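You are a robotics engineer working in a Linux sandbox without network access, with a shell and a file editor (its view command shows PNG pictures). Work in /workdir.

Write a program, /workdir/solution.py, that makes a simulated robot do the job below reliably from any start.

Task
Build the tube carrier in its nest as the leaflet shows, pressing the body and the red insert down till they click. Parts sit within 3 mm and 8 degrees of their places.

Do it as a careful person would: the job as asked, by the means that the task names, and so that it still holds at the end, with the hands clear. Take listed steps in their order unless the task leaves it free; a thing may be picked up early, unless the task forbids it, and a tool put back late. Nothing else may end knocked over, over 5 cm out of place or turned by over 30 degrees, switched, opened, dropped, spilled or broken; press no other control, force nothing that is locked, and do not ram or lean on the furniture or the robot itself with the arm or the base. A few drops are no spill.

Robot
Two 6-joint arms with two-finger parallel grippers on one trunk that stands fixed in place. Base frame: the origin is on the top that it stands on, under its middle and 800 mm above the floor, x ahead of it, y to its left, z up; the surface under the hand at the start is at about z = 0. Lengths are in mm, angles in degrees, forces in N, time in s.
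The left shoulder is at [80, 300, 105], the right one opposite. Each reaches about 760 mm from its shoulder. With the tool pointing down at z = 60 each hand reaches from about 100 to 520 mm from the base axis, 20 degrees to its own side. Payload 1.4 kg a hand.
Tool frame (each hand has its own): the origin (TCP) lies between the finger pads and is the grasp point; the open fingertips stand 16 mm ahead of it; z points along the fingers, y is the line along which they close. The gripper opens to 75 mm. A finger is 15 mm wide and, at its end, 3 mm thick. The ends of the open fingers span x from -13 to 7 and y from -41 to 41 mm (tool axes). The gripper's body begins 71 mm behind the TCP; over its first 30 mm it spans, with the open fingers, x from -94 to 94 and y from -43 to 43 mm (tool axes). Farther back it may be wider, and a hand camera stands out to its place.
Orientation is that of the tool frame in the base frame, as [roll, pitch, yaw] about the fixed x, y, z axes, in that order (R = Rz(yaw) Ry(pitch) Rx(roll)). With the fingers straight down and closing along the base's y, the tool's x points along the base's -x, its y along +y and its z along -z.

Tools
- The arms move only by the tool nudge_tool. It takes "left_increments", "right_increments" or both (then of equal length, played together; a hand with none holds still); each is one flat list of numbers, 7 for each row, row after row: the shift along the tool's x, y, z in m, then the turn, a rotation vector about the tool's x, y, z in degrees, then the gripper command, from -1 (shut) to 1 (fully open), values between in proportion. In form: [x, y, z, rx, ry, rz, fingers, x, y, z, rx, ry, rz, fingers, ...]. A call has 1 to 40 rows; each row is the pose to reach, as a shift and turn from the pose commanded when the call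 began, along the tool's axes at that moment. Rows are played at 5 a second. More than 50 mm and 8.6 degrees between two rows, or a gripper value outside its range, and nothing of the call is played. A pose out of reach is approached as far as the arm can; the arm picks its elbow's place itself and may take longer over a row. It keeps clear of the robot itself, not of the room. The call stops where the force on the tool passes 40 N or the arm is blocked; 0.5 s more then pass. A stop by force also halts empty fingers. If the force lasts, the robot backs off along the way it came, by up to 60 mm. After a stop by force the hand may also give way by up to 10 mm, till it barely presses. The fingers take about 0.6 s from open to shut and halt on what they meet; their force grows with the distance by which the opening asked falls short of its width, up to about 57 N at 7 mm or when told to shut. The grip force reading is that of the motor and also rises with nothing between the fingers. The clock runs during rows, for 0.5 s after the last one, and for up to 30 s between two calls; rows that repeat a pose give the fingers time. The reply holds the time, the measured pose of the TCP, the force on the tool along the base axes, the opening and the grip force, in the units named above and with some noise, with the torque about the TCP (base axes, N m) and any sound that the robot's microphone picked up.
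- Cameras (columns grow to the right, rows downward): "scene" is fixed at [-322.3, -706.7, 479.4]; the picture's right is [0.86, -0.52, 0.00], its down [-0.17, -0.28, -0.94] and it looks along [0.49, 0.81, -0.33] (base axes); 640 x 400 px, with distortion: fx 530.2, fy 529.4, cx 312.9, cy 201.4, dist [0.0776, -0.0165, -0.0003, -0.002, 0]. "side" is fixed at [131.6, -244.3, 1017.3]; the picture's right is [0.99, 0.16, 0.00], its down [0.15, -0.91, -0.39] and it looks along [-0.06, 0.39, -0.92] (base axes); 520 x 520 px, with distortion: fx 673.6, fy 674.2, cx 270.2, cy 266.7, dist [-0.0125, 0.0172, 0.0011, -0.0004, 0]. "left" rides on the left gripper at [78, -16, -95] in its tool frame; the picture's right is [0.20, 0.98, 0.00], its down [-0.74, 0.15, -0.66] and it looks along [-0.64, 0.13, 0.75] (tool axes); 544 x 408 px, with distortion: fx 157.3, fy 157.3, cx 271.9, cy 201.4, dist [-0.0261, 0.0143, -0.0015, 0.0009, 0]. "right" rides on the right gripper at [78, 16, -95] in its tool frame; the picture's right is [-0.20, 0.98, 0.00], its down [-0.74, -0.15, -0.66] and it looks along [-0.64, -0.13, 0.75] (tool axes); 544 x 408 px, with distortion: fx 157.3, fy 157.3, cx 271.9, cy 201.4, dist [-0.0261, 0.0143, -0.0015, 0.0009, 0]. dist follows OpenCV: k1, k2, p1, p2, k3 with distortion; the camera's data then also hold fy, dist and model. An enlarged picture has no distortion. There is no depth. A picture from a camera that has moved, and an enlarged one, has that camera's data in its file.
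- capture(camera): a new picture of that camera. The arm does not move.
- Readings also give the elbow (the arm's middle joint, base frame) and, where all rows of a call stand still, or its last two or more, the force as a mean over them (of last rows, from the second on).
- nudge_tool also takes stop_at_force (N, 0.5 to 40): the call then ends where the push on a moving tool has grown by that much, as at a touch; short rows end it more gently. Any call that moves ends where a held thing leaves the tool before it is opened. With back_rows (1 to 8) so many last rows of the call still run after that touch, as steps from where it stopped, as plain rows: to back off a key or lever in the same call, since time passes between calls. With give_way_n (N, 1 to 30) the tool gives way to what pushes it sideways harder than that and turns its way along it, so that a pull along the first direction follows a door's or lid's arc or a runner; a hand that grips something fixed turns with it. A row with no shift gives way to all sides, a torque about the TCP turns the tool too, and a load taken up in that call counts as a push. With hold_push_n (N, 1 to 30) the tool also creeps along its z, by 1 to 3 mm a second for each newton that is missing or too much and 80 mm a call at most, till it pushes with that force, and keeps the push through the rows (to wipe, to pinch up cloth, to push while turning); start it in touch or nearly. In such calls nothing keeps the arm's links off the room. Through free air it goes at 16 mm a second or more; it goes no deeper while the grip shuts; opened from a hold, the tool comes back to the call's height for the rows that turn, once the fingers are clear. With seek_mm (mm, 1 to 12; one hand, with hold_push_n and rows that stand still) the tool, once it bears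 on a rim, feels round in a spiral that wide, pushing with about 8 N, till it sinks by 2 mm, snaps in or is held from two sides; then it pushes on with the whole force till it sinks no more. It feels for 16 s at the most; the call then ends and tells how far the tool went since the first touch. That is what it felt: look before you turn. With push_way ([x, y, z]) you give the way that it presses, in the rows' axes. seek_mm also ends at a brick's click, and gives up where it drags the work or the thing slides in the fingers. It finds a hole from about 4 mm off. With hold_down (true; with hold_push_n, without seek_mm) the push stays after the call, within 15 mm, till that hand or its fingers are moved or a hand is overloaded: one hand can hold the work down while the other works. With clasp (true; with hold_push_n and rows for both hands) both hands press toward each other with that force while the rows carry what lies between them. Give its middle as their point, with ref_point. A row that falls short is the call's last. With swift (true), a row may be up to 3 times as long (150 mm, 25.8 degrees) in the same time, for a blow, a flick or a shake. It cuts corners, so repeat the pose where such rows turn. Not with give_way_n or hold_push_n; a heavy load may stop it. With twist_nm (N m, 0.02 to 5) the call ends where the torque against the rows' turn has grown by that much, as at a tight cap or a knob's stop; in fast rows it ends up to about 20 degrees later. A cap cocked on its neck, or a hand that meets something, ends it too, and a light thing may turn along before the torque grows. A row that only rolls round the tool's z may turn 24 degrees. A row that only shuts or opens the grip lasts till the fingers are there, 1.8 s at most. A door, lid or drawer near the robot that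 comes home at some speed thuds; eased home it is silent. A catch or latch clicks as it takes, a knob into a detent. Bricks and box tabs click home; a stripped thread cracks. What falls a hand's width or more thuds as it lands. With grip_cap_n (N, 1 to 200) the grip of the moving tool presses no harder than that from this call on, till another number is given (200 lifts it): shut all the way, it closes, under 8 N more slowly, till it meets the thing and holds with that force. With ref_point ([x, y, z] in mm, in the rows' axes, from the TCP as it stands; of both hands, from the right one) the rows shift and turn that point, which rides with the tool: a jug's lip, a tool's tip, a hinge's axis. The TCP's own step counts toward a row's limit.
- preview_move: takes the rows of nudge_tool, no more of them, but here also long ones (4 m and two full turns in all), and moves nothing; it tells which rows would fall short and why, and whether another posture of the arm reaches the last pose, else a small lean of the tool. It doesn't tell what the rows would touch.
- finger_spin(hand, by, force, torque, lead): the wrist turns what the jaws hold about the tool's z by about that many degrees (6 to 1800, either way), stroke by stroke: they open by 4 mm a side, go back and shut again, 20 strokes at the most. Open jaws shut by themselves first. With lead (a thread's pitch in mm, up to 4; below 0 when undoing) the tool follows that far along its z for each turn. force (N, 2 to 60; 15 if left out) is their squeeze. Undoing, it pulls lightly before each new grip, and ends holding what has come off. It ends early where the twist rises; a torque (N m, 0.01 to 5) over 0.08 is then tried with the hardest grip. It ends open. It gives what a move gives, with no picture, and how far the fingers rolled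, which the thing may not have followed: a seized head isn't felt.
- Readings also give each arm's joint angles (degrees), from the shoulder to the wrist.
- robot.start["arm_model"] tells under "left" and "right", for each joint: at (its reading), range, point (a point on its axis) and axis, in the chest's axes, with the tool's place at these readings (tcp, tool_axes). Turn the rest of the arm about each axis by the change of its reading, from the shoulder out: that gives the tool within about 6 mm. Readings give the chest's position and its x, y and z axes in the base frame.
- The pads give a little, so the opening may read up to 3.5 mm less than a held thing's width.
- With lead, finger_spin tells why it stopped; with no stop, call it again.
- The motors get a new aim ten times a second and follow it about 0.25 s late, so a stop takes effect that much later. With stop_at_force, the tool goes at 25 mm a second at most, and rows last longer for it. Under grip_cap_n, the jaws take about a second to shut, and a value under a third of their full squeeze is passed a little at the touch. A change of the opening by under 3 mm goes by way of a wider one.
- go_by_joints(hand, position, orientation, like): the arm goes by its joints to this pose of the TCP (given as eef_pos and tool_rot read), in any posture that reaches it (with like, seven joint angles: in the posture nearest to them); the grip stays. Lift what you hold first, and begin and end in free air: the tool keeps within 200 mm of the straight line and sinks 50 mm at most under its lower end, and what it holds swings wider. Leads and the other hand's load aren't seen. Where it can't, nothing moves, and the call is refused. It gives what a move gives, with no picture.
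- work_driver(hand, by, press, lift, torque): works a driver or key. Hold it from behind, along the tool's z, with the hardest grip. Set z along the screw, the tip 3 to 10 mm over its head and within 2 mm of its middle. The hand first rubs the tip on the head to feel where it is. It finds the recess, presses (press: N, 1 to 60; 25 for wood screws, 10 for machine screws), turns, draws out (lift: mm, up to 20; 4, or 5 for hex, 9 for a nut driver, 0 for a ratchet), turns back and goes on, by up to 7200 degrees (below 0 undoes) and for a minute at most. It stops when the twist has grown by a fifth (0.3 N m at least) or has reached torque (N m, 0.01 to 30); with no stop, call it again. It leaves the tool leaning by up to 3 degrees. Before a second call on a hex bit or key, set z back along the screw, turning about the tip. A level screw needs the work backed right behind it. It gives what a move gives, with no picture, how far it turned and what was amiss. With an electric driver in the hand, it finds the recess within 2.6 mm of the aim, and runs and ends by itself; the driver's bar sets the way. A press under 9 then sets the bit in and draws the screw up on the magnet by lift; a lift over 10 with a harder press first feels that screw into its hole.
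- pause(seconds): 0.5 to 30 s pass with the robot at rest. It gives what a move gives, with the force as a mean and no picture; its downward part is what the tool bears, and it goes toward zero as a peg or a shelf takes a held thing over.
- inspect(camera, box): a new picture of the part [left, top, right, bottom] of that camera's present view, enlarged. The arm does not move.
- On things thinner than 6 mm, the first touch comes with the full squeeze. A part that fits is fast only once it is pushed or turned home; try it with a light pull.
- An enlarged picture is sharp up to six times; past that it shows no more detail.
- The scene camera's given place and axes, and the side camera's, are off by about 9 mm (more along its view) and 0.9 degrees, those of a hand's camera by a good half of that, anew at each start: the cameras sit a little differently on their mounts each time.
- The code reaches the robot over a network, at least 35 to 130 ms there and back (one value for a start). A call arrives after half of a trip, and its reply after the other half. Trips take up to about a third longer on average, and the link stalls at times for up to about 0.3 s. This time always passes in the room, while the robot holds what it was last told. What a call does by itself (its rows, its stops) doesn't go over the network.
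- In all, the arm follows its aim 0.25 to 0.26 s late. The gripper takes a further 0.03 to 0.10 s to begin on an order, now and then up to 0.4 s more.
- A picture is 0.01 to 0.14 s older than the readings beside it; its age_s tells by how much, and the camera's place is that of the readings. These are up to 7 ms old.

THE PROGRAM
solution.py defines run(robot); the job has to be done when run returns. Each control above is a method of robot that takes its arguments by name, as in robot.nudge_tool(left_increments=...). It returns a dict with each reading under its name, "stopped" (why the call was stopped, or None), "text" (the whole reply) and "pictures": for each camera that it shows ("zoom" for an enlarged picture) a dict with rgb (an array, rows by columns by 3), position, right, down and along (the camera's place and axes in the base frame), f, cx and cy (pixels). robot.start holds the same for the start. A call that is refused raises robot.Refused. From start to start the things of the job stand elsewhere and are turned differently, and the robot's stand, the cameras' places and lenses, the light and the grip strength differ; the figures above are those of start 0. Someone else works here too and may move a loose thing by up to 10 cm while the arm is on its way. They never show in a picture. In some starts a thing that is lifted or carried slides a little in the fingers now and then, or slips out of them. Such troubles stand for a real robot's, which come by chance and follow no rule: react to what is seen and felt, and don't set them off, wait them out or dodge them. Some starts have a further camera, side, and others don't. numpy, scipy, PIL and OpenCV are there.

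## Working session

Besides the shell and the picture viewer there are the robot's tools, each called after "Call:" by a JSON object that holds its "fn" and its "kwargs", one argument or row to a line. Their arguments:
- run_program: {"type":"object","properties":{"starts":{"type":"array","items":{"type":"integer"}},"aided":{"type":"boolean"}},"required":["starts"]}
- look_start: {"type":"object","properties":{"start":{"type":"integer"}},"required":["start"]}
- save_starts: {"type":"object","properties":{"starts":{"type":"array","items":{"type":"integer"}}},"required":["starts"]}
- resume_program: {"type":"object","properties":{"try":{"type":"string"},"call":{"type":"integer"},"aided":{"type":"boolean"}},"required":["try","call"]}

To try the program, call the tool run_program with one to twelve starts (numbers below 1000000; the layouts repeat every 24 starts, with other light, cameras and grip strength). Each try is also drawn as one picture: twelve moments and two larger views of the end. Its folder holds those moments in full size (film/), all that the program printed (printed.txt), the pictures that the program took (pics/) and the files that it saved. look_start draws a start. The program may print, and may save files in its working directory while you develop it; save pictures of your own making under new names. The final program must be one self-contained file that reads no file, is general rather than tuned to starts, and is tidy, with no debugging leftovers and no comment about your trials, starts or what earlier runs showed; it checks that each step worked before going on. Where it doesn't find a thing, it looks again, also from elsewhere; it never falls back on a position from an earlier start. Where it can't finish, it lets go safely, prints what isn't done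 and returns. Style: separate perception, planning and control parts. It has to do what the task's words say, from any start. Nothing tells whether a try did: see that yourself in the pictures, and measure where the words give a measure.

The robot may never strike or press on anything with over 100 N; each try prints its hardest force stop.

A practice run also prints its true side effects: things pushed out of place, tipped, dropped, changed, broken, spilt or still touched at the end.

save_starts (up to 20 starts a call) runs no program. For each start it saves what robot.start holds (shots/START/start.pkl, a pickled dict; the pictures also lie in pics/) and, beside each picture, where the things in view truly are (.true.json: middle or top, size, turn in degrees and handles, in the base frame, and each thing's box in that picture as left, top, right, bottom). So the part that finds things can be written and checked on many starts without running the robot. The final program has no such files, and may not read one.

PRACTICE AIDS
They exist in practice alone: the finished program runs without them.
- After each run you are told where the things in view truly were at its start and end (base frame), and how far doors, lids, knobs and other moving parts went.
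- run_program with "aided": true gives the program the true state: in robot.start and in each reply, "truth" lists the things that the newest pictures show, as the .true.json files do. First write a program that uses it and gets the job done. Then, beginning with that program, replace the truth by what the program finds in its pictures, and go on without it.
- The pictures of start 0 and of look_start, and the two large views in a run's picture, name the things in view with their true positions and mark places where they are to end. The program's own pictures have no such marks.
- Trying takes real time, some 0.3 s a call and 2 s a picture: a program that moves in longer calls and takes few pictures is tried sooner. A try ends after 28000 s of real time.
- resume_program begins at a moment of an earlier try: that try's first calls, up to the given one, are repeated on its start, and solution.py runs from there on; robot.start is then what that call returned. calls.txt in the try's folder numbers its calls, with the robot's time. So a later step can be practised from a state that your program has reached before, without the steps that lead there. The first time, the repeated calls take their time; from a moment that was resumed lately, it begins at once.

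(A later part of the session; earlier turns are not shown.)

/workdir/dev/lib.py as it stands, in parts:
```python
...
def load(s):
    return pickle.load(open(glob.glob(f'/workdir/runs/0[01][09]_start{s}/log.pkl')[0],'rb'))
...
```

Call:
{"fn": "run_program", "kwargs": {
  "starts": [1,3,14,15,18,21]
}}

```text
start 1: the program ran to its end; ended at 165 s after 127 calls; force stops 0; side effects: none; picture: runs/014_start1/film.png
truly, at the start (base frame, mm): ribbed carrier foot middle [164.0, 141.0, 9.0], turned 147.0 degrees; brass ballast ring middle [288.0, 163.0, 6.0], turned -180.0 degrees; blue chip capsule middle [14.0, 114.0, 6.0], turned -116.0 degrees; numbered carrier body middle [132.0, -79.0, 15.0], turned 66.0 degrees; red funnel insert middle [250.0, 94.0, 14.0], turned 72.0 degrees; red plug middle [377.0, -327.0, 7.0], turned -90.0 degrees; red plug middle [377.0, -263.0, 7.0], turned -90.0 degrees; blue plug middle [377.0, -393.0, 7.0], turned -90.0 degrees; carrier leaflet middle [431.0, 237.0, 133.0], turned -89.0 degrees; green plug middle [377.0, -197.0, 7.0], turned -90.0 degrees; red lead middle [250.0, -295.0, 3.0]; green plug middle [377.0, -133.0, 7.0], turned -90.0 degrees; green lead middle [250.0, -165.0, 3.0]
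truly, at the end (base frame, mm): ribbed carrier foot middle [164.0, 141.0, 9.0], turned 147.0 degrees; brass ballast ring middle [288.0, 163.0, 6.0], turned -180.0 degrees; blue chip capsule middle [14.0, 114.0, 6.0], turned -116.0 degrees; numbered carrier body middle [132.0, -79.0, 15.0], turned 66.0 degrees; red funnel insert middle [250.0, 94.0, 14.0], turned 72.0 degrees; red plug middle [377.0, -327.0, 7.0], turned -90.0 degrees; red plug middle [377.0, -263.0, 7.0], turned -90.0 degrees; blue plug middle [377.0, -393.0, 7.0], turned -90.0 degrees; green plug middle [377.0, -197.0, 7.0], turned -90.0 degrees; red lead middle [250.0, -295.0, 3.0]; green plug middle [377.0, -133.0, 7.0], turned -90.0 degrees; green lead middle [250.0, -165.0, 3.0]; carrier leaflet middle [431.0, 237.0, 133.0], turned -89.0 degrees
   #107 t139 l n2 d[  0.35  -1.31 -21.1 ] g75  -> p[191.9 112.1 124.7] F[ 0.1  0.8 -0.1] op75.2 
   #108 t140 l n3 d[-6.09  3.48 19.06] g75  -> p[196.9 108.9 109.1] F[-0.1  0.  -0.7] op75.2 
   #109 t142 l n3 d[-0.5   1.19  6.5 ] g75  -> p[199.2 108.6 102.9] F[ 0.1 -0.6  0.2] op75.2 
   #110 t143 l n3 d[ 1.07 -0.53  3.3 ] g75  -> p[198.  109.6  99.4] F[-0.7 -1.1  0.4] op75.2 
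   #111 t144 l n3 d[-0.45 -0.12  2.8 ] g75  -> p[198.  109.6  97.1] F[-0.2 -0.6  0.6] op75.2 
   #112 t146 l n8 d[-0.02  0.02 12.  ] g75 {'stop_at_force': 8} -> p[198.4 108.7  85.3] F[-0.5 -0.3  0.2] op75.2 
   #113 t147 l n1 d[ -0.02  -0.02 -12.  ] g75  -> p[198.  110.1  93.2] F[-0.6 -0.2 -0.1] op75.2 
   #114 t148 l n2 d[  5.75  -3.76 -32.35] g75  -> p[191.9 113.5 126.1] F[-0.3  1.1 -0.5] op75.2 
   #115 t149 l n3 d[ 4.8   1.96 20.52] g75  -> p[190.4 117.5 107.2] F[0.1 0.2 0.3] op75.2 
   #116 t151 l n3 d[0.74 0.88 4.6 ] g75  -> p[190.8 118.7 102.3] F[ 0.4 -2.  -0.1] op75.2 
   #117 t152 l n3 d[-0.   -0.15  2.7 ] g75  -> p[190.8 118.7  99.9] F[-0.8 -0.3  0.6] op75.2 
   #118 t153 l n3 d[ 0.   -0.14  3.3 ] g75  -> p[190.6 118.1  97.5] F[ 0.4  0.4 -0.7] op75.2 
   #119 t155 l n8 d[-0.04  0.02 12.  ] g75 {'stop_at_force': 8} -> p[191.2 118.3  86.6] F[-0.1 -0.2  1. ] op75.2 
   #120 t156 l n1 d[ -0.02  -0.02 -12.  ] g75  -> p[190.4 119.2  94.6] F[-0.6  0.4 -0.5] op75.2 
   #121 t157 l n2 d[ -6.07  -2.75 -31.04] g75  -> p[192.6 111.6 127.2] F[ 0.   0.  -0.2] op75.2 
   #122 t158 l n3 d[ 1.79  2.63 21.59] g75  -> p[192.3 113.9 107.6] F[0.8 0.4 0.3] op75.2 
   #123 t160 l n3 d[-0.35  1.53  5.  ] g75  -> p[193.9 114.2 102.8] F[ 0.5  0.4 -0.3] op75.2 
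   #124 t161 l n3 d[0.33 0.04 3.2 ] g75  -> p[193.7 114.1  99.9] F[ 0.7 -0.9 -0.8] op75.2 
   #125 t162 l n3 d[0.3  0.26 3.3 ] g75  -> p[194.3 115.1  96.3] F[ 0.  -0.1 -0.2] op75.2 
   #126 t164 l n8 d[ 0.    0.02 12.  ] g75 {'stop_at_force': 8} -> p[194.7 115.4  84. ] F[ 0.6  0.4 -0.8] op75.2 
   #127 t165 l n1 d[ -0.02  -0.02 -12.  ] g75  -> p[194.3 117.   92.3] F[-0.7  0.4 -1.6] op75.2 
R creep lat [0.99 0.92 0.92 0.85 1.06] z [2.43 2.47 2.47 2.43 2.9 ]
R hold0 lat [0.94 0.66 0.53 0.48 0.69] z [ 2.27 -0.03 -0.27 -0.27  1.37]
R hold3 lat [0.95 0.42 0.36 0.62 1.18] z [ 1.97 -0.03 -0.2  -0.33  0.93]
R half lat [1.02 0.85 0.54 0.41 0.72] z [3.33 1.33 0.03 0.   1.33]
R dither lat [0.77 0.75 0.57 0.59 0.97] z [ 1.4  -0.07 -0.03 -0.17  1.93]
R stairs lat [1.34 0.72 0.36 0.63 0.9 ] z [2.37 0.07 0.13 0.37 0.7 ]



END calls 127 pics 0 t 165 real 159

start 3: the program ran to its end; ended at 169 s after 127 calls; force stops 1, the hardest at 48 N; side effects: none; picture: runs/014_start3/film.png
truly, at the start (base frame, mm): ribbed carrier foot middle [186.0, 93.0, 9.0], turned 175.0 degrees; brass ballast ring middle [177.0, 147.0, 6.0], turned 118.0 degrees; blue chip capsule middle [196.0, -33.0, 6.0], turned 46.0 degrees; numbered carrier body middle [119.0, 175.0, 15.0], turned -113.0 degrees; red funnel insert middle [158.0, -106.0, 14.0], turned 94.0 degrees; red plug middle [327.0, -313.0, 7.0], turned -90.0 degrees; green plug middle [327.0, -247.0, 7.0], turned -90.0 degrees; red plug middle [327.0, -377.0, 7.0], turned -90.0 degrees; green plug middle [327.0, -183.0, 7.0], turned -90.0 degrees; red lead middle [200.0, -345.0, 3.0]; green lead middle [200.0, -215.0, 3.0]; blue plug middle [327.0, -443.0, 7.0], turned -90.0 degrees; carrier leaflet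 middle [357.0, 224.0, 133.0], turned -93.0 degrees; label roll middle [591.0, 643.0, 147.0], turned -180.0 degrees
truly, at the end (base frame, mm): ribbed carrier foot middle [186.0, 93.0, 9.0], turned 175.0 degrees; brass ballast ring middle [177.0, 147.0, 6.0], turned 118.0 degrees; blue chip capsule middle [196.0, -33.0, 6.0], turned 46.0 degrees; numbered carrier body middle [119.0, 175.0, 15.0], turned -113.0 degrees; red funnel insert middle [158.0, -106.0, 14.0], turned 94.0 degrees; red plug middle [327.0, -313.0, 7.0], turned -90.0 degrees; green plug middle [327.0, -247.0, 7.0], turned -90.0 degrees; red plug middle [327.0, -377.0, 7.0], turned -90.0 degrees; green plug middle [327.0, -183.0, 7.0], turned -90.0 degrees; red lead middle [200.0, -345.0, 3.0]; green lead middle [200.0, -215.0, 3.0]; blue plug middle [327.0, -443.0, 7.0], turned -90.0 degrees; carrier leaflet middle [340.0, 62.0, 133.0], turned -93.0 degrees
0.0 degrees)', 'stops so far': '1, the hardest at 48 N'}
   #115 t153 l n3 d[ 3.49 -0.27 16.75] g75  -> p[239.8 266.4 147.5] F[ 1.  -0.3  0.4] op75.0 {'stops so far': '1, the hardest at 48 N'}
   #116 t154 l n3 d[-0.   -0.78  4.81] g75  -> p[240.2 266.7 143.4] F[-0.5 -0.4 -0.2] op75.0 {'stops so far': '1, the hardest at 48 N'}
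   #117 t156 l n3 d[ 0.36 -0.87  3.66] g75  -> p[238.9 267.  138.5] F[ 0.1 -0.5  0.8] op75.0 {'stops so far': '1, the hardest at 48 N'}
   #118 t157 l n3 d[-0.79 -0.04  1.81] g75  -> p[239.3 267.6 137.5] F[-0.5 -0.4  0.3] op75.0 {'stops so far': '1, the hardest at 48 N'}
   #119 t159 l n8 d[-1.11 -3.61 11.39] g75 {'stop_at_force': 8} -> p[239.5 267.7 126.5] F[ 0.9 -0.1 -0.4] op75.0 {'stops so far': '1, the hardest at 48 N'}
   #120 t160 l n1 d[  1.07   3.61 -11.39] g75  -> p[238.3 268.2 135.1] F[-1.  -0.2 -0.4] op75.0 {'stops so far': '1, the hardest at 48 N'}
   #121 t161 l n2 d[ -2.06   4.05 -31.18] g75  -> p[241.4 264.9 163.6] F[-0.5  1.2  0. ] op75.0 {'left hand out of reach, approached as far as the arm can': 'row 1 (row 1: joint 4 at its end (1 is at the shoulder); short by 4.0 mm and 0.0 degrees)', 'stops so far': '1, the hardest at 48 N'}
   #122 t162 l n3 d[-3.52 -6.44 16.48] g75  -> p[243.6 262.8 146.2] F[ 0.  -0.6  0.3] op75.0 {'stops so far': '1, the hardest at 48 N'}
   #123 t163 l n3 d[ 0.6  -1.14  3.38] g75  -> p[242.5 262.1 142.4] F[-0.1 -0.9  0.9] op75.0 {'stops so far': '1, the hardest at 48 N'}
   #124 t164 l n3 d[-0.08  0.14  2.88] g75  -> p[242.6 262.3 140.7] F[-0.2  0.4  0. ] op75.0 {'stops so far': '1, the hardest at 48 N'}
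   #125 t166 l n3 d[-0.18 -0.46  4.05] g75  -> p[242.4 262.5 136.2] F[-0.1  0.   0.4] op75.0 {'stops so far': '1, the hardest at 48 N'}
   #126 t168 l n8 d[-1.09 -3.61 11.39] g75 {'stop_at_force': 8} -> p[242.8 262.2 124.3] F[-0.6  0.5 -0.3] op75.0 {'stops so far': '1, the hardest at 48 N'}
   #127 t169 l n1 d[  1.05   3.61 -11.39] g75  -> p[241.7 263.2 133. ] F[-0.7  0.6 -0.9] op75.0 {'stops so far': '1, the hardest at 48 N'}
R creep lat [1.35 1.45 1.4  1.4  0.87] z [2.2  2.   1.97 1.97 3.57]
R hold0 lat [0.8  0.24 0.35 0.49 0.79] z [ 1.93  0.27 -0.1   0.07  0.23]
R hold3 lat [1.37 0.41 0.41 0.58 0.97] z [ 1.37 -0.67 -0.57 -0.37  1.5 ]
R half lat [0.99 0.81 0.66 0.66 0.7 ] z [ 1.73  0.33 -0.33 -0.3   1.03]
R dither lat [0.74 0.95 0.55 0.58 0.61] z [ 2.27 -0.07 -0.17  0.67  1.1 ]
R stairs lat [0.94 0.8  0.71 0.74 0.78] z [ 1.67 -0.03  0.13  0.43  0.7 ]



END calls 127 pics 0 t 169 real 162

start 14: the program ran to its end; ended at 161 s after 127 calls; force stops 0; side effects: none; picture: runs/014_start14/film.png
truly, at the start (base frame, mm): ribbed carrier foot middle [90.0, 126.0, 9.0], turned 58.0 degrees; brass ballast ring middle [117.0, 38.0, 6.0], turned 148.0 degrees; blue chip capsule middle [108.0, -125.0, 6.0], turned -113.0 degrees; numbered carrier body middle [224.0, 280.0, 15.0], turned 42.0 degrees; red funnel insert middle [222.0, 174.0, 14.0], turned 119.0 degrees; red plug middle [377.0, -277.0, 7.0], turned -90.0 degrees; blue plug middle [377.0, -343.0, 7.0], turned -90.0 degrees; red plug middle [377.0, -213.0, 7.0], turned -90.0 degrees; carrier leaflet middle [444.0, 206.0, 133.0], turned -92.0 degrees; green plug middle [377.0, -147.0, 7.0], turned -90.0 degrees; red lead middle [250.0, -245.0, 3.0]; green plug middle [377.0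, -83.0, 7.0], turned -90.0 degrees; green lead middle [250.0, -115.0, 3.0]
truly, at the end (base frame, mm): ribbed carrier foot middle [90.0, 126.0, 9.0], turned 58.0 degrees; brass ballast ring middle [117.0, 38.0, 6.0], turned 148.0 degrees; blue chip capsule middle [108.0, -125.0, 6.0], turned -113.0 degrees; numbered carrier body middle [224.0, 280.0, 15.0], turned 42.0 degrees; red funnel insert middle [222.0, 174.0, 14.0], turned 119.0 degrees; red plug middle [377.0, -277.0, 7.0], turned -90.0 degrees; blue plug middle [377.0, -343.0, 7.0], turned -90.0 degrees; red plug middle [377.0, -213.0, 7.0], turned -90.0 degrees; green plug middle [377.0, -147.0, 7.0], turned -90.0 degrees; red lead middle [250.0, -245.0, 3.0]; green plug middle [377.0, -83.0, 7.0], turned -90.0 degrees; green lead middle [250.0, -115.0, 3.0]; carrier leaflet middle [444.0, 206.0, 133.0], turned -92.0 degrees
7 
   #107 t136 l n2 d[ -0.25  -0.95 -22.1 ] g75  -> p[192.8 112.1 125.3] F[0.9 0.3 0.6] op74.7 
   #108 t137 l n3 d[-5.99  3.08 20.47] g75  -> p[197.8 108.5 108. ] F[-0.1  0.4  0.2] op74.7 
   #109 t138 l n3 d[-0.09  0.99  6.2 ] g75  -> p[199.5 108.4 102.6] F[ 0.5 -0.4  1.2] op74.7 
   #110 t139 l n3 d[ 0.97 -0.36  3.8 ] g75  -> p[198.9 108.7  98.3] F[-0.7  0.8 -0.1] op74.7 
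   #111 t140 l n3 d[ 0.37 -0.04  2.5 ] g75  -> p[199.  109.5  95.8] F[ 1.1 -0.5  1.3] op74.7 
   #112 t143 l n8 d[ 0.04  0.04 12.  ] g75 {'stop_at_force': 8} -> p[198.8 109.5  84.7] F[-0.5  0.2  1.1] op74.7 
   #113 t143 l n1 d[ -0.04  -0.04 -12.  ] g75  -> p[198.3 110.4  92. ] F[ 0.   0.6 -0.2] op74.7 
   #114 t144 l n2 d[  5.11  -3.94 -32.77] g75  -> p[192.9 113.1 125.3] F[ 0.2  0.8 -0.4] op74.7 
   #115 t146 l n3 d[ 5.25  1.7  20.52] g75  -> p[191.  117.  105.9] F[ 0.3 -1.  -0.4] op74.7 
   #116 t147 l n3 d[1.05 0.97 4.1 ] g75  -> p[190.8 117.7 102. ] F[-0.2 -0.1  0.3] op74.7 
   #117 t148 l n3 d[0.37 0.73 3.2 ] g75  -> p[191.  118.5  99.2] F[-0.3 -0.8  0.3] op74.7 
   #118 t149 l n3 d[-0.17  0.11  3.4 ] g75  -> p[191.4 118.6  96.8] F[-0.1  0.4 -0.3] op74.7 
   #119 t151 l n8 d[-0.02  0.04 12.  ] g75 {'stop_at_force': 8} -> p[191.6 118.8  85.2] F[ 0.7 -0.7  0.8] op74.7 
   #120 t152 l n1 d[ -0.04  -0.04 -12.  ] g75  -> p[191.4 119.7  93.2] F[-0.6  0.2 -0.8] op74.7 
   #121 t153 l n2 d[ -6.41  -3.62 -31.62] g75  -> p[193.3 112.7 127. ] F[ 0.   0.8 -0.5] op74.7 
   #122 t154 l n3 d[ 0.88  1.76 22.19] g75  -> p[193.6 113.2 106.6] F[-0.7  0.6 -0.6] op74.7 
   #123 t156 l n3 d[0.55 1.17 4.79] g75  -> p[193.7 114.3 102. ] F[ 0.1 -0.9  0.3] op74.7 
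   #124 t157 l n3 d[-0.31  0.45  3.2 ] g75  -> p[194.  113.8  99.4] F[ 0.9 -0.5 -0.2] op74.7 
   #125 t158 l n3 d[0.28 0.49 3.6 ] g75  -> p[194.4 114.9  95.2] F[-0.2 -0.3  0.1] op74.7 
   #126 t160 l n8 d[ 0.04  0.04 12.  ] g75 {'stop_at_force': 8} -> p[194.4 114.5  83.4] F[0.8 0.8 0.4] op74.7 
   #127 t161 l n1 d[ -0.06  -0.04 -12.  ] g75  -> p[193.6 115.5  91.7] F[-0.9  0.9 -0.8] op74.7 
R creep lat [0.91 1.12 1.12 1.08 0.92] z [3.2  3.13 3.1  3.1  3.6 ]
R hold0 lat [0.9  0.68 0.64 0.53 1.29] z [ 2.23 -0.37 -0.33 -0.33  1.87]
R hold3 lat [0.81 0.62 0.59 0.46 1.24] z [ 2.27 -0.07 -0.17 -0.63  0.8 ]
R half lat [1.13 0.41 0.43 0.37 0.51] z [2.87 1.27 0.57 0.3  0.83]
R dither lat [0.79 0.53 0.95 0.69 0.86] z [ 2.07 -0.1   0.17  0.    1.5 ]
R stairs lat [1.24 0.81 0.39 0.54 0.48] z [2.03 0.4  0.17 0.13 0.63]



END calls 127 pics 0 t 161 real 157

start 15: the program ran to its end; ended at 166 s after 127 calls; force stops 0; side effects: none; picture: runs/014_start15/film.png
truly, at the start (base frame, mm): ribbed carrier foot middle [289.0, 200.0, 9.0], turned -156.0 degrees; brass ballast ring middle [165.0, 242.0, 6.0], turned 101.0 degrees; blue chip capsule middle [315.0, 129.0, 6.0], turned 68.0 degrees; numbered carrier body middle [294.0, 80.0, 15.0], turned -175.0 degrees; red funnel insert middle [272.0, 139.0, 14.0], turned 42.0 degrees; blue plug middle [377.0, -293.0, 7.0], turned -90.0 degrees; red plug middle [377.0, -227.0, 7.0], turned -90.0 degrees; carrier leaflet middle [471.0, 269.0, 133.0], turned -83.0 degrees; red plug middle [377.0, -163.0, 7.0], turned -90.0 degrees; red lead middle [250.0, -195.0, 3.0]; green plug middle [377.0, -97.0, 7.0], turned -90.0 degrees; green plug middle [377.0, -33.0, 7.0], turned -90.0 degrees; green lead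 middle [250.0, -65.0, 3.0]
truly, at the end (base frame, mm): ribbed carrier foot middle [289.0, 200.0, 9.0], turned -156.0 degrees; brass ballast ring middle [165.0, 242.0, 6.0], turned 101.0 degrees; blue chip capsule middle [315.0, 129.0, 6.0], turned 68.0 degrees; numbered carrier body middle [294.0, 80.0, 15.0], turned -175.0 degrees; red funnel insert middle [272.0, 139.0, 14.0], turned 42.0 degrees; blue plug middle [377.0, -293.0, 7.0], turned -90.0 degrees; red plug middle [377.0, -227.0, 7.0], turned -90.0 degrees; red plug middle [377.0, -163.0, 7.0], turned -90.0 degrees; green lead middle [250.0, -65.0, 3.0]; red lead middle [250.0, -195.0, 3.0]; green plug middle [377.0, -97.0, 7.0], turned -90.0 degrees; green plug middle [377.0, -33.0, 7.0], turned -90.0 degrees; carrier leaflet middle [471.0, 269.0, 133.0], turned -83.0 degrees
107 t140 l n2 d[ -1.68  -1.66 -22.61] g75  -> p[192.3 111.2 126.1] F[-0.1  0.7 -1. ] op75.0 
   #108 t141 l n3 d[-5.85  3.45 20.89] g75  -> p[199.1 107.5 108.2] F[-0.5 -1.2 -0.5] op75.0 
   #109 t142 l n3 d[ 1.11 -0.02  5.99] g75  -> p[198.2 108.3 102.1] F[ 0.1 -0.5  0. ] op75.0 
   #110 t144 l n3 d[-0.09  0.25  2.9 ] g75  -> p[198.5 107.9 100.7] F[-0.8  0.5  0.4] op75.0 
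   #111 t145 l n3 d[0.43 0.24 4.5 ] g75  -> p[198.3 108.4  94.8] F[ 0.  -0.7  0.1] op75.0 
   #112 t147 l n8 d[ 0.04  0.02 12.  ] g75 {'stop_at_force': 8} -> p[198.8 107.7  83.4] F[ 0.1 -1.   1.4] op75.0 
   #113 t148 l n1 d[ -0.08  -0.02 -12.  ] g75  -> p[197.5 109.6  91. ] F[ 0.2 -0.3 -0.7] op75.0 
   #114 t149 l n2 d[  5.    -3.27 -34.17] g75  -> p[193.5 112.9 125. ] F[-0.4 -0.4 -0.8] op75.0 
   #115 t150 l n3 d[ 5.46  0.79 19.81] g75  -> p[190.2 117.1 108.5] F[ 0.7 -0.6  0.4] op75.0 
   #116 t151 l n3 d[0.15 1.06 6.3 ] g75  -> p[191.  116.6 103.1] F[-0.7 -0.2  0.6] op75.0 
   #117 t152 l n3 d[1.03 0.69 3.9 ] g75  -> p[190.8 117.2  98.9] F[0.9 0.2 0.7] op75.0 
   #118 t154 l n3 d[0.42 0.5  2.7 ] g75  -> p[191.1 118.2  96.7] F[-0.7 -0.3  0.6] op75.0 
   #119 t156 l n8 d[ 0.02  0.02 12.  ] g75 {'stop_at_force': 8} -> p[192.2 117.1  85.1] F[0.6 0.  0.1] op75.0 
   #120 t157 l n1 d[ -0.08  -0.02 -12.  ] g75  -> p[190.8 117.7  93.3] F[-0.5  0.6 -1.4] op75.0 
   #121 t158 l n2 d[ -5.55  -2.42 -31.92] g75  -> p[192.2 111.7 127.3] F[-0.2  0.6 -0.8] op75.0 
   #122 t159 l n3 d[ 0.66  2.69 22.09] g75  -> p[194.4 111.5 106.6] F[ 0.5 -0.1  0.4] op75.0 
   #123 t160 l n3 d[2.03 0.97 4.38] g75  -> p[193.8 115.3 100.6] F[-0.1  0.4 -1.4] op75.0 
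   #124 t161 l n3 d[-1.46 -0.73  1.4 ] g75  -> p[194.2 114.3 100.3] F[-0.2  0.1  0. ] op75.0 
   #125 t162 l n3 d[-0.4  -0.47  4.1 ] g75  -> p[195.2 113.7  97.1] F[-0.1 -0.2 -0.5] op75.0 
   #126 t165 l n8 d[ 0.08  0.02 12.  ] g75 {'stop_at_force': 8} -> p[194.1 114.2  85.2] F[-0.5 -0.3  0.5] op75.0 
   #127 t166 l n1 d[ -0.08  -0.02 -12.  ] g75  -> p[194.3 115.4  94.4] F[-0.9  0.9 -1.2] op75.0 
R creep lat [2.38 2.26 2.23 2.23 2.01] z [3.1  3.   2.97 2.93 3.37]
R hold0 lat [1.37 0.59 0.52 0.39 0.63] z [ 2.17 -0.53 -0.43 -0.37  1.33]
R hold3 lat [1.32 0.49 0.39 0.43 1.14] z [ 2.23 -1.   -0.87  0.    2.67]
R half lat [1.76 0.6  0.64 0.42 0.73] z [ 3.27  1.23 -0.03 -0.13  1.6 ]
R dither lat [1.98 0.58 0.41 0.36 0.9 ] z [ 2.1  -0.3  -0.03  0.2   1.33]
R stairs lat [1.55 1.19 0.59 0.71 0.98] z [ 2.57 -0.27  0.77 -0.    0.37]



END calls 127 pics 0 t 166 real 155

start 18: the program ran to its end; ended at 168 s after 127 calls; force stops 0; side effects: none; picture: runs/014_start18/film.png
truly, at the start (base frame, mm): ribbed carrier foot middle [229.0, 154.0, 9.0], turned -48.0 degrees; brass ballast ring middle [314.0, 7.0, 6.0], turned -154.0 degrees; blue chip capsule middle [243.0, 57.0, 6.0], turned -59.0 degrees; numbered carrier body middle [230.0, 253.0, 15.0], turned -170.0 degrees; red funnel insert middle [21.0, 156.0, 14.0], turned -178.0 degrees; red plug middle [377.0, -327.0, 7.0], turned -90.0 degrees; red plug middle [377.0, -263.0, 7.0], turned -90.0 degrees; blue plug middle [377.0, -393.0, 7.0], turned -90.0 degrees; green plug middle [377.0, -197.0, 7.0], turned -90.0 degrees; red lead middle [250.0, -295.0, 3.0]; green plug middle [377.0, -133.0, 7.0], turned -90.0 degrees; carrier leaflet middle [481.0, 184.0, 133.0], turned -83.0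 degrees; green lead middle [250.0, -165.0, 3.0]
truly, at the end (base frame, mm): ribbed carrier foot middle [229.0, 154.0, 9.0], turned -48.0 degrees; brass ballast ring middle [314.0, 7.0, 6.0], turned -154.0 degrees; blue chip capsule middle [243.0, 57.0, 6.0], turned -59.0 degrees; numbered carrier body middle [230.0, 253.0, 15.0], turned -170.0 degrees; red funnel insert middle [21.0, 156.0, 14.0], turned -178.0 degrees; red plug middle [377.0, -327.0, 7.0], turned -90.0 degrees; red plug middle [377.0, -263.0, 7.0], turned -90.0 degrees; blue plug middle [377.0, -393.0, 7.0], turned -90.0 degrees; green plug middle [377.0, -197.0, 7.0], turned -90.0 degrees; red lead middle [250.0, -295.0, 3.0]; green plug middle [377.0, -133.0, 7.0], turned -90.0 degrees; green lead middle [250.0, -165.0, 3.0]; carrier leaflet middle [481.0, 184.0, 133.0], turned -83.0 degrees
.9 
   #107 t142 l n2 d[ -1.47  -0.5  -21.21] g75  -> p[195.3 111.6 124.6] F[ 0.2 -0.8  0.1] op74.9 
   #108 t143 l n3 d[-6.42  2.09 19.64] g75  -> p[200.8 106.  108.4] F[-0.4  0.3 -0.2] op74.9 
   #109 t144 l n3 d[1.52 0.78 6.49] g75  -> p[200.6 107.2 101.9] F[-0.3 -0.1  1.1] op74.9 
   #110 t146 l n3 d[0.41 0.24 3.  ] g75  -> p[200.2 107.6  98.4] F[-0.9 -1.2 -0.7] op74.9 
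   #111 t147 l n3 d[-0.15  0.33  2.5 ] g75  -> p[200.5 107.8  96.6] F[-0.6  0.3  0.2] op74.9 
   #112 t149 l n8 d[ 0.02  0.04 12.  ] g75 {'stop_at_force': 8} -> p[200.9 108.   85.5] F[-0.4 -0.2  0.1] op74.9 
   #113 t150 l n1 d[ -0.04  -0.04 -12.  ] g75  -> p[200.  109.7  92.8] F[ 0.6 -0.3  0. ] op74.9 
   #114 t151 l n2 d[  4.69  -4.1  -32.05] g75  -> p[197.2 110.8 124.8] F[ 0.9  0.5 -0.1] op74.9 
   #115 t152 l n3 d[ 7.45  0.34 19.94] g75  -> p[191.7 115.8 105.9] F[ 1.  -0.4  0.3] op74.9 
   #116 t153 l n3 d[0.27 1.9  4.  ] g75  -> p[191.5 116.9 102.4] F[ 0.1  0.3 -0.1] op74.9 
   #117 t155 l n3 d[-0.74  1.42  3.49] g75  -> p[192.9 116.7 100.1] F[-0.1  0.7  0.1] op74.9 
   #118 t156 l n3 d[0.25 0.4  4.2 ] g75  -> p[194.  116.9  96.8] F[0.  0.  0.6] op74.9 
   #119 t158 l n8 d[ 0.02  0.04 12.  ] g75 {'stop_at_force': 8} -> p[193.  118.   84.7] F[ 0.5 -0.2  0.4] op74.9 
   #120 t159 l n1 d[  0.    -0.04 -12.  ] g75  -> p[192.9 118.7  92.9] F[-0.2  0.  -0.3] op74.9 
   #121 t160 l n2 d[ -6.76  -3.49 -32.05] g75  -> p[194.4 112.2 126.3] F[ 0.   1.2 -0.8] op74.9 
   #122 t161 l n3 d[-0.39  1.95 21.39] g75  -> p[196.3 111.  107.3] F[-1.1 -0.7  0.4] op74.9 
   #123 t163 l n3 d[1.73 1.03 5.39] g75  -> p[195.5 111.8 102.1] F[0.5 0.1 0.1] op74.9 
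   #124 t164 l n3 d[0.6  1.22 3.2 ] g75  -> p[196.5 114.5  98.3] F[-1.6  0.7 -0.5] op74.9 
   #125 t165 l n3 d[-1.03 -1.16  2.4 ] g75  -> p[196.2 113.1  96.5] F[-0.3  0.8 -0.3] op74.9 
   #126 t167 l n8 d[-0.    0.04 12.  ] g75 {'stop_at_force': 8} -> p[196.5 113.7  83.8] F[-0.6  1.  -0.6] op74.9 
   #127 t168 l n1 d[  0.    -0.04 -12.  ] g75  -> p[196.8 114.1  93. ] F[-0.9  0.9 -0.5] op74.9 
R creep lat [1.54 1.33 1.33 1.33 2.  ] z [4.57 4.67 4.67 4.67 4.2 ]
R hold0 lat [1.65 0.79 0.64 0.67 1.65] z [ 2.2  -0.5  -0.33 -0.27  1.8 ]
R hold3 lat [1.07 0.46 0.4  0.27 1.41] z [ 2.37 -0.67 -0.57 -0.53  2.33]
R half lat [1.   0.62 0.64 0.47 0.74] z [ 2.87  1.23 -0.03 -0.1   0.93]
R dither lat [1.31 1.28 1.11 0.78 0.75] z [ 1.67 -0.03  0.2  -0.57  1.93]
R stairs lat [1.87 1.23 0.96 0.57 0.74] z [2.3  0.23 0.03 0.73 0.77]



END calls 127 pics 0 t 168 real 164

start 21: the program ran to its end; ended at 166 s after 127 calls; force stops 0; side effects: none; picture: runs/014_start21/film.png
truly, at the start (base frame, mm): ribbed carrier foot middle [144.0, 50.0, 9.0], turned -58.0 degrees; brass ballast ring middle [250.0, 39.0, 6.0], turned -163.0 degrees; blue chip capsule middle [228.0, 260.0, 6.0], turned 178.0 degrees; numbered carrier body middle [264.0, 98.0, 15.0], turned 42.0 degrees; red funnel insert middle [219.0, 343.0, 14.0], turned -12.0 degrees; blue plug middle [377.0, -293.0, 7.0], turned -90.0 degrees; red plug middle [377.0, -227.0, 7.0], turned -90.0 degrees; carrier leaflet middle [412.0, 392.0, 133.0], turned -86.0 degrees; red plug middle [377.0, -163.0, 7.0], turned -90.0 degrees; red lead middle [250.0, -195.0, 3.0]; green plug middle [377.0, -97.0, 7.0], turned -90.0 degrees; green plug middle [377.0, -33.0, 7.0], turned -90.0 degrees; green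 lead middle [250.0, -65.0, 3.0]
truly, at the end (base frame, mm): ribbed carrier foot middle [144.0, 50.0, 9.0], turned -58.0 degrees; brass ballast ring middle [250.0, 39.0, 6.0], turned -163.0 degrees; blue chip capsule middle [228.0, 260.0, 6.0], turned 178.0 degrees; numbered carrier body middle [264.0, 98.0, 15.0], turned 42.0 degrees; red funnel insert middle [219.0, 343.0, 14.0], turned -12.0 degrees; blue plug middle [377.0, -293.0, 7.0], turned -90.0 degrees; red plug middle [377.0, -227.0, 7.0], turned -90.0 degrees; red plug middle [377.0, -163.0, 7.0], turned -90.0 degrees; green lead middle [250.0, -65.0, 3.0]; red lead middle [250.0, -195.0, 3.0]; green plug middle [377.0, -97.0, 7.0], turned -90.0 degrees; green plug middle [377.0, -33.0, 7.0], turned -90.0 degrees; carrier leaflet middle [412.0, 392.0, 133.0], turned -86.0 degrees
  #107 t140 l n2 d[ -0.33  -1.61 -22.1 ] g75  -> p[193.8 111.2 125.9] F[-0.1 -0.3 -1.3] op74.9 
   #108 t141 l n3 d[-5.88  2.87 20.67] g75  -> p[198.5 107.4 108.2] F[0.  0.  1.1] op74.9 
   #109 t142 l n3 d[0.01 1.17 6.  ] g75  -> p[199.4 107.7 102.4] F[ 0.5  0.  -0.5] op74.9 
   #110 t144 l n3 d[0.27 0.26 3.2 ] g75  -> p[199.5 108.3  99.3] F[-0.2  0.3  0.4] op74.9 
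   #111 t145 l n3 d[-0.16 -0.17  3.1 ] g75  -> p[199.7 107.8  95.7] F[-0.8 -1.8 -0.4] op74.9 
   #112 t147 l n8 d[ 0.02  0.02 12.  ] g75 {'stop_at_force': 8} -> p[199.8 107.3  84.4] F[ 0.8 -0.3  0.9] op74.9 
   #113 t148 l n1 d[ -0.06  -0.02 -12.  ] g75  -> p[199.4 108.2  92.7] F[-0.4  0.2 -0.1] op74.9 
   #114 t149 l n2 d[  6.41  -3.37 -32.46] g75  -> p[194.6 112.4 124.9] F[-0.1  0.3 -1. ] op74.9 
   #115 t150 l n3 d[ 5.64  0.83 19.72] g75  -> p[191.2 116.9 106.8] F[-0.3 -1.1  0.8] op74.9 
   #116 t151 l n3 d[0.05 1.   4.6 ] g75  -> p[191.6 116.6 103.1] F[-0.1  0.2  1. ] op74.9 
   #117 t153 l n3 d[0.54 0.84 3.9 ] g75  -> p[191.5 117.9  99. ] F[ 0.  -0.8 -0.1] op74.9 
   #118 t154 l n3 d[-0.59  0.17  2.8 ] g75  -> p[192.6 116.8  97.4] F[ 0.2 -0.4  0.9] op74.9 
   #119 t156 l n8 d[ 0.02  0.02 12.  ] g75 {'stop_at_force': 8} -> p[192.4 117.5  85.8] F[-0.5  0.9  0.1] op74.9 
   #120 t157 l n1 d[ -0.02  -0.02 -12.  ] g75  -> p[192.1 118.7  93.9] F[-0.4 -0.2 -0.6] op74.9 
   #121 t158 l n2 d[ -6.33  -3.43 -31.34] g75  -> p[193.4 111.8 127.3] F[ 0.  -0.9  0.6] op74.9 
   #122 t159 l n3 d[ 0.44  2.29 22.09] g75  -> p[194.3 112.1 107. ] F[ 0.3 -0.2 -0.4] op74.9 
   #123 t160 l n3 d[0.64 1.36 4.8 ] g75  -> p[195.1 112.7 101.8] F[ 0.9 -0.8  0. ] op74.9 
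   #124 t162 l n3 d[0.6  0.35 2.6 ] g75  -> p[194.9 113.2  98.4] F[-0.5 -0.6  0. ] op74.9 
   #125 t163 l n3 d[0.07 0.23 2.2 ] g75  -> p[195.3 113.5  96.5] F[-0.5  0.3 -0.1] op74.9 
   #126 t165 l n8 d[ 0.02  0.02 12.  ] g75 {'stop_at_force': 8} -> p[195.7 113.8  85.8] F[ 1.2  0.9 -0.4] op74.9 
   #127 t166 l n1 d[ -0.04  -0.02 -12.  ] g75  -> p[195.6 114.6  94. ] F[ 0.1  0.1 -0.3] op74.9 
R creep lat [1.02 1.03 0.98 0.98 1.21] z [3.07 3.1  3.1  3.07 4.  ]
R hold0 lat [0.38 0.44 0.33 0.35 0.42] z [ 1.97  0.77 -0.1  -0.33  0.03]
R hold3 lat [0.3  0.32 0.5  0.52 0.42] z [ 2.07  0.67  0.33 -0.77  0.03]
R half lat [0.68 0.47 0.52 0.53 0.59] z [ 3.03  1.3   0.7  -0.13  0.83]
R dither lat [1.02 0.42 0.43 0.9  1.21] z [ 1.43  0.17 -0.13  0.3   2.17]
R stairs lat [1.23 0.73 0.4  0.62 0.71] z [ 2.13  0.23 -0.3   0.33  1.13]



END calls 127 pics 0 t 166 real 161
```

```bash
cd /workdir && head -8 runs/014_start3/printed.txt | cut -c1-330; python - <<'E'
import pickle
L=pickle.load(open('runs/014_start3/log.pkl','rb'))
print(L[0][2]['left_eef_pos'], L[0][2]['left_joint angles'], L[0][2]['right_eef_pos']); print(L[1][2]['text'])
E
```

```text
   #1 t3 l n14 d[  46.55 -351.74    4.4 ] g75  -> p[240.8 261.1 155.7] F[ 1.1 -0.6  0.1] op75.0 {'stopped': 'stopped in row 13 (left hand): the force on the tool passed its limit at 48 N (the readings are from after the stop); the commanded pose is now the measured one', 'stops so far': '1, the hardest at 48 N', 'stopped in row 
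   #2 t4 l n2 d[ 0.99  3.52 -9.31] g75  -> p[238.8 257.6 156.9] F[0.4 0.9 0.2] op75.0 {'left hand out of reach, approached as far as the arm can': 'row 1 (row 1: joint 4 at its end (1 is at the shoulder); short by 5.0 mm and 0.0 degrees)', 'stops so far': '1, the hardest at 48 N'}
   #3 t5 l n1 d[-1.82  2.79 12.61] g75  -> p[243.2 262.9 147.1] F[-1.  -0.6  1.9] op75.0 {'stops so far': '1, the hardest at 48 N'}
   #4 t6 l n1 d[ 0.  0. -0.] g75  -> p[243.1 262.8 147.1] F[ 0.3 -0.5  1.9] op75.0 {'stops so far': '1, the hardest at 48 N'}
   #5 t7 l n1 d[-0.  0. -0.] g75  -> p[243.  262.8 147. ] F[-0.4 -0.1  0.2] op75.0 {'stops so far': '1, the hardest at 48 N'}
   #6 t8 l n1 d[ 0. -0. -0.] g75  -> p[243.  262.8 147. ] F[-0.8 -0.4  0.9] op75.0 {'stops so far': '1, the hardest at 48 N'}
   #7 t10 l n8 d[-1.36 -3.76 11.31] g75 {'stop_at_force': 8} -> p[241.5 263.3 137. ] F[-0.6 -0.4  0.4] op75.0 {'stops so far': '1, the hardest at 48 N'}
   #8 t11 l n1 d[  1.4    3.76 -11.31] g75  -> p[241.7 263.8 144.6] F[ 1.  -0.3  0.6] op75.0 {'stops so far': '1, the hardest at 48 N'}
[238.0, 463.4, 120.3] [-36.1, 1.0, 0.0, 104.8, 74.5, 90.4, -36.0] [305.7, -297.0, 123.7]
time: 3.2
left_eef_pos: [240.8, 261.1, 155.7]
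left_tool_rot: [159.3, -5.7, 159.3]
left_wrist_force: [1.1, -0.6, 0.1]
left_moment: [0.02, -0.02, 0.01]
left_opening: 75.0
left_grip_force: 0.1
left_joint angles: [28.1, -3.7, 0.0, 105.0, 87.1, 109.8, 7.8]
left_elbow: [61.1, 298.5, 368.9]
right_eef_pos: [305.7, -296.3, 123.9]
right_tool_rot: [179.8, -1.6, -179.7]
right_wrist_force: [0.5, 0.3, 0.2]
right_moment: [0.01, 0.01, 0.01]
right_opening: 74.9
right_grip_force: 0.0
right_joint angles: [0.6, 5.3, 0.0, 99.7, 76.6, 89.8, 0.4]
right_elbow: [103.8, -300.5, 369.5]
left joints allow a turn about the tool's z of: [70.0, -60.0]
chest position: [0.1, -0.0, 105.1]
chest axes: [[1.0, 0.0, 0.0], [0.0, 1.0, 0.0], [0.0, 0.0, 1.0]]
stops so far: 1, the hardest at 48 N
stopped in row 13 (left hand): the force on the tool passed its limit at 48 N (the readings are from after the stop); the commanded pose is now the measured one
```

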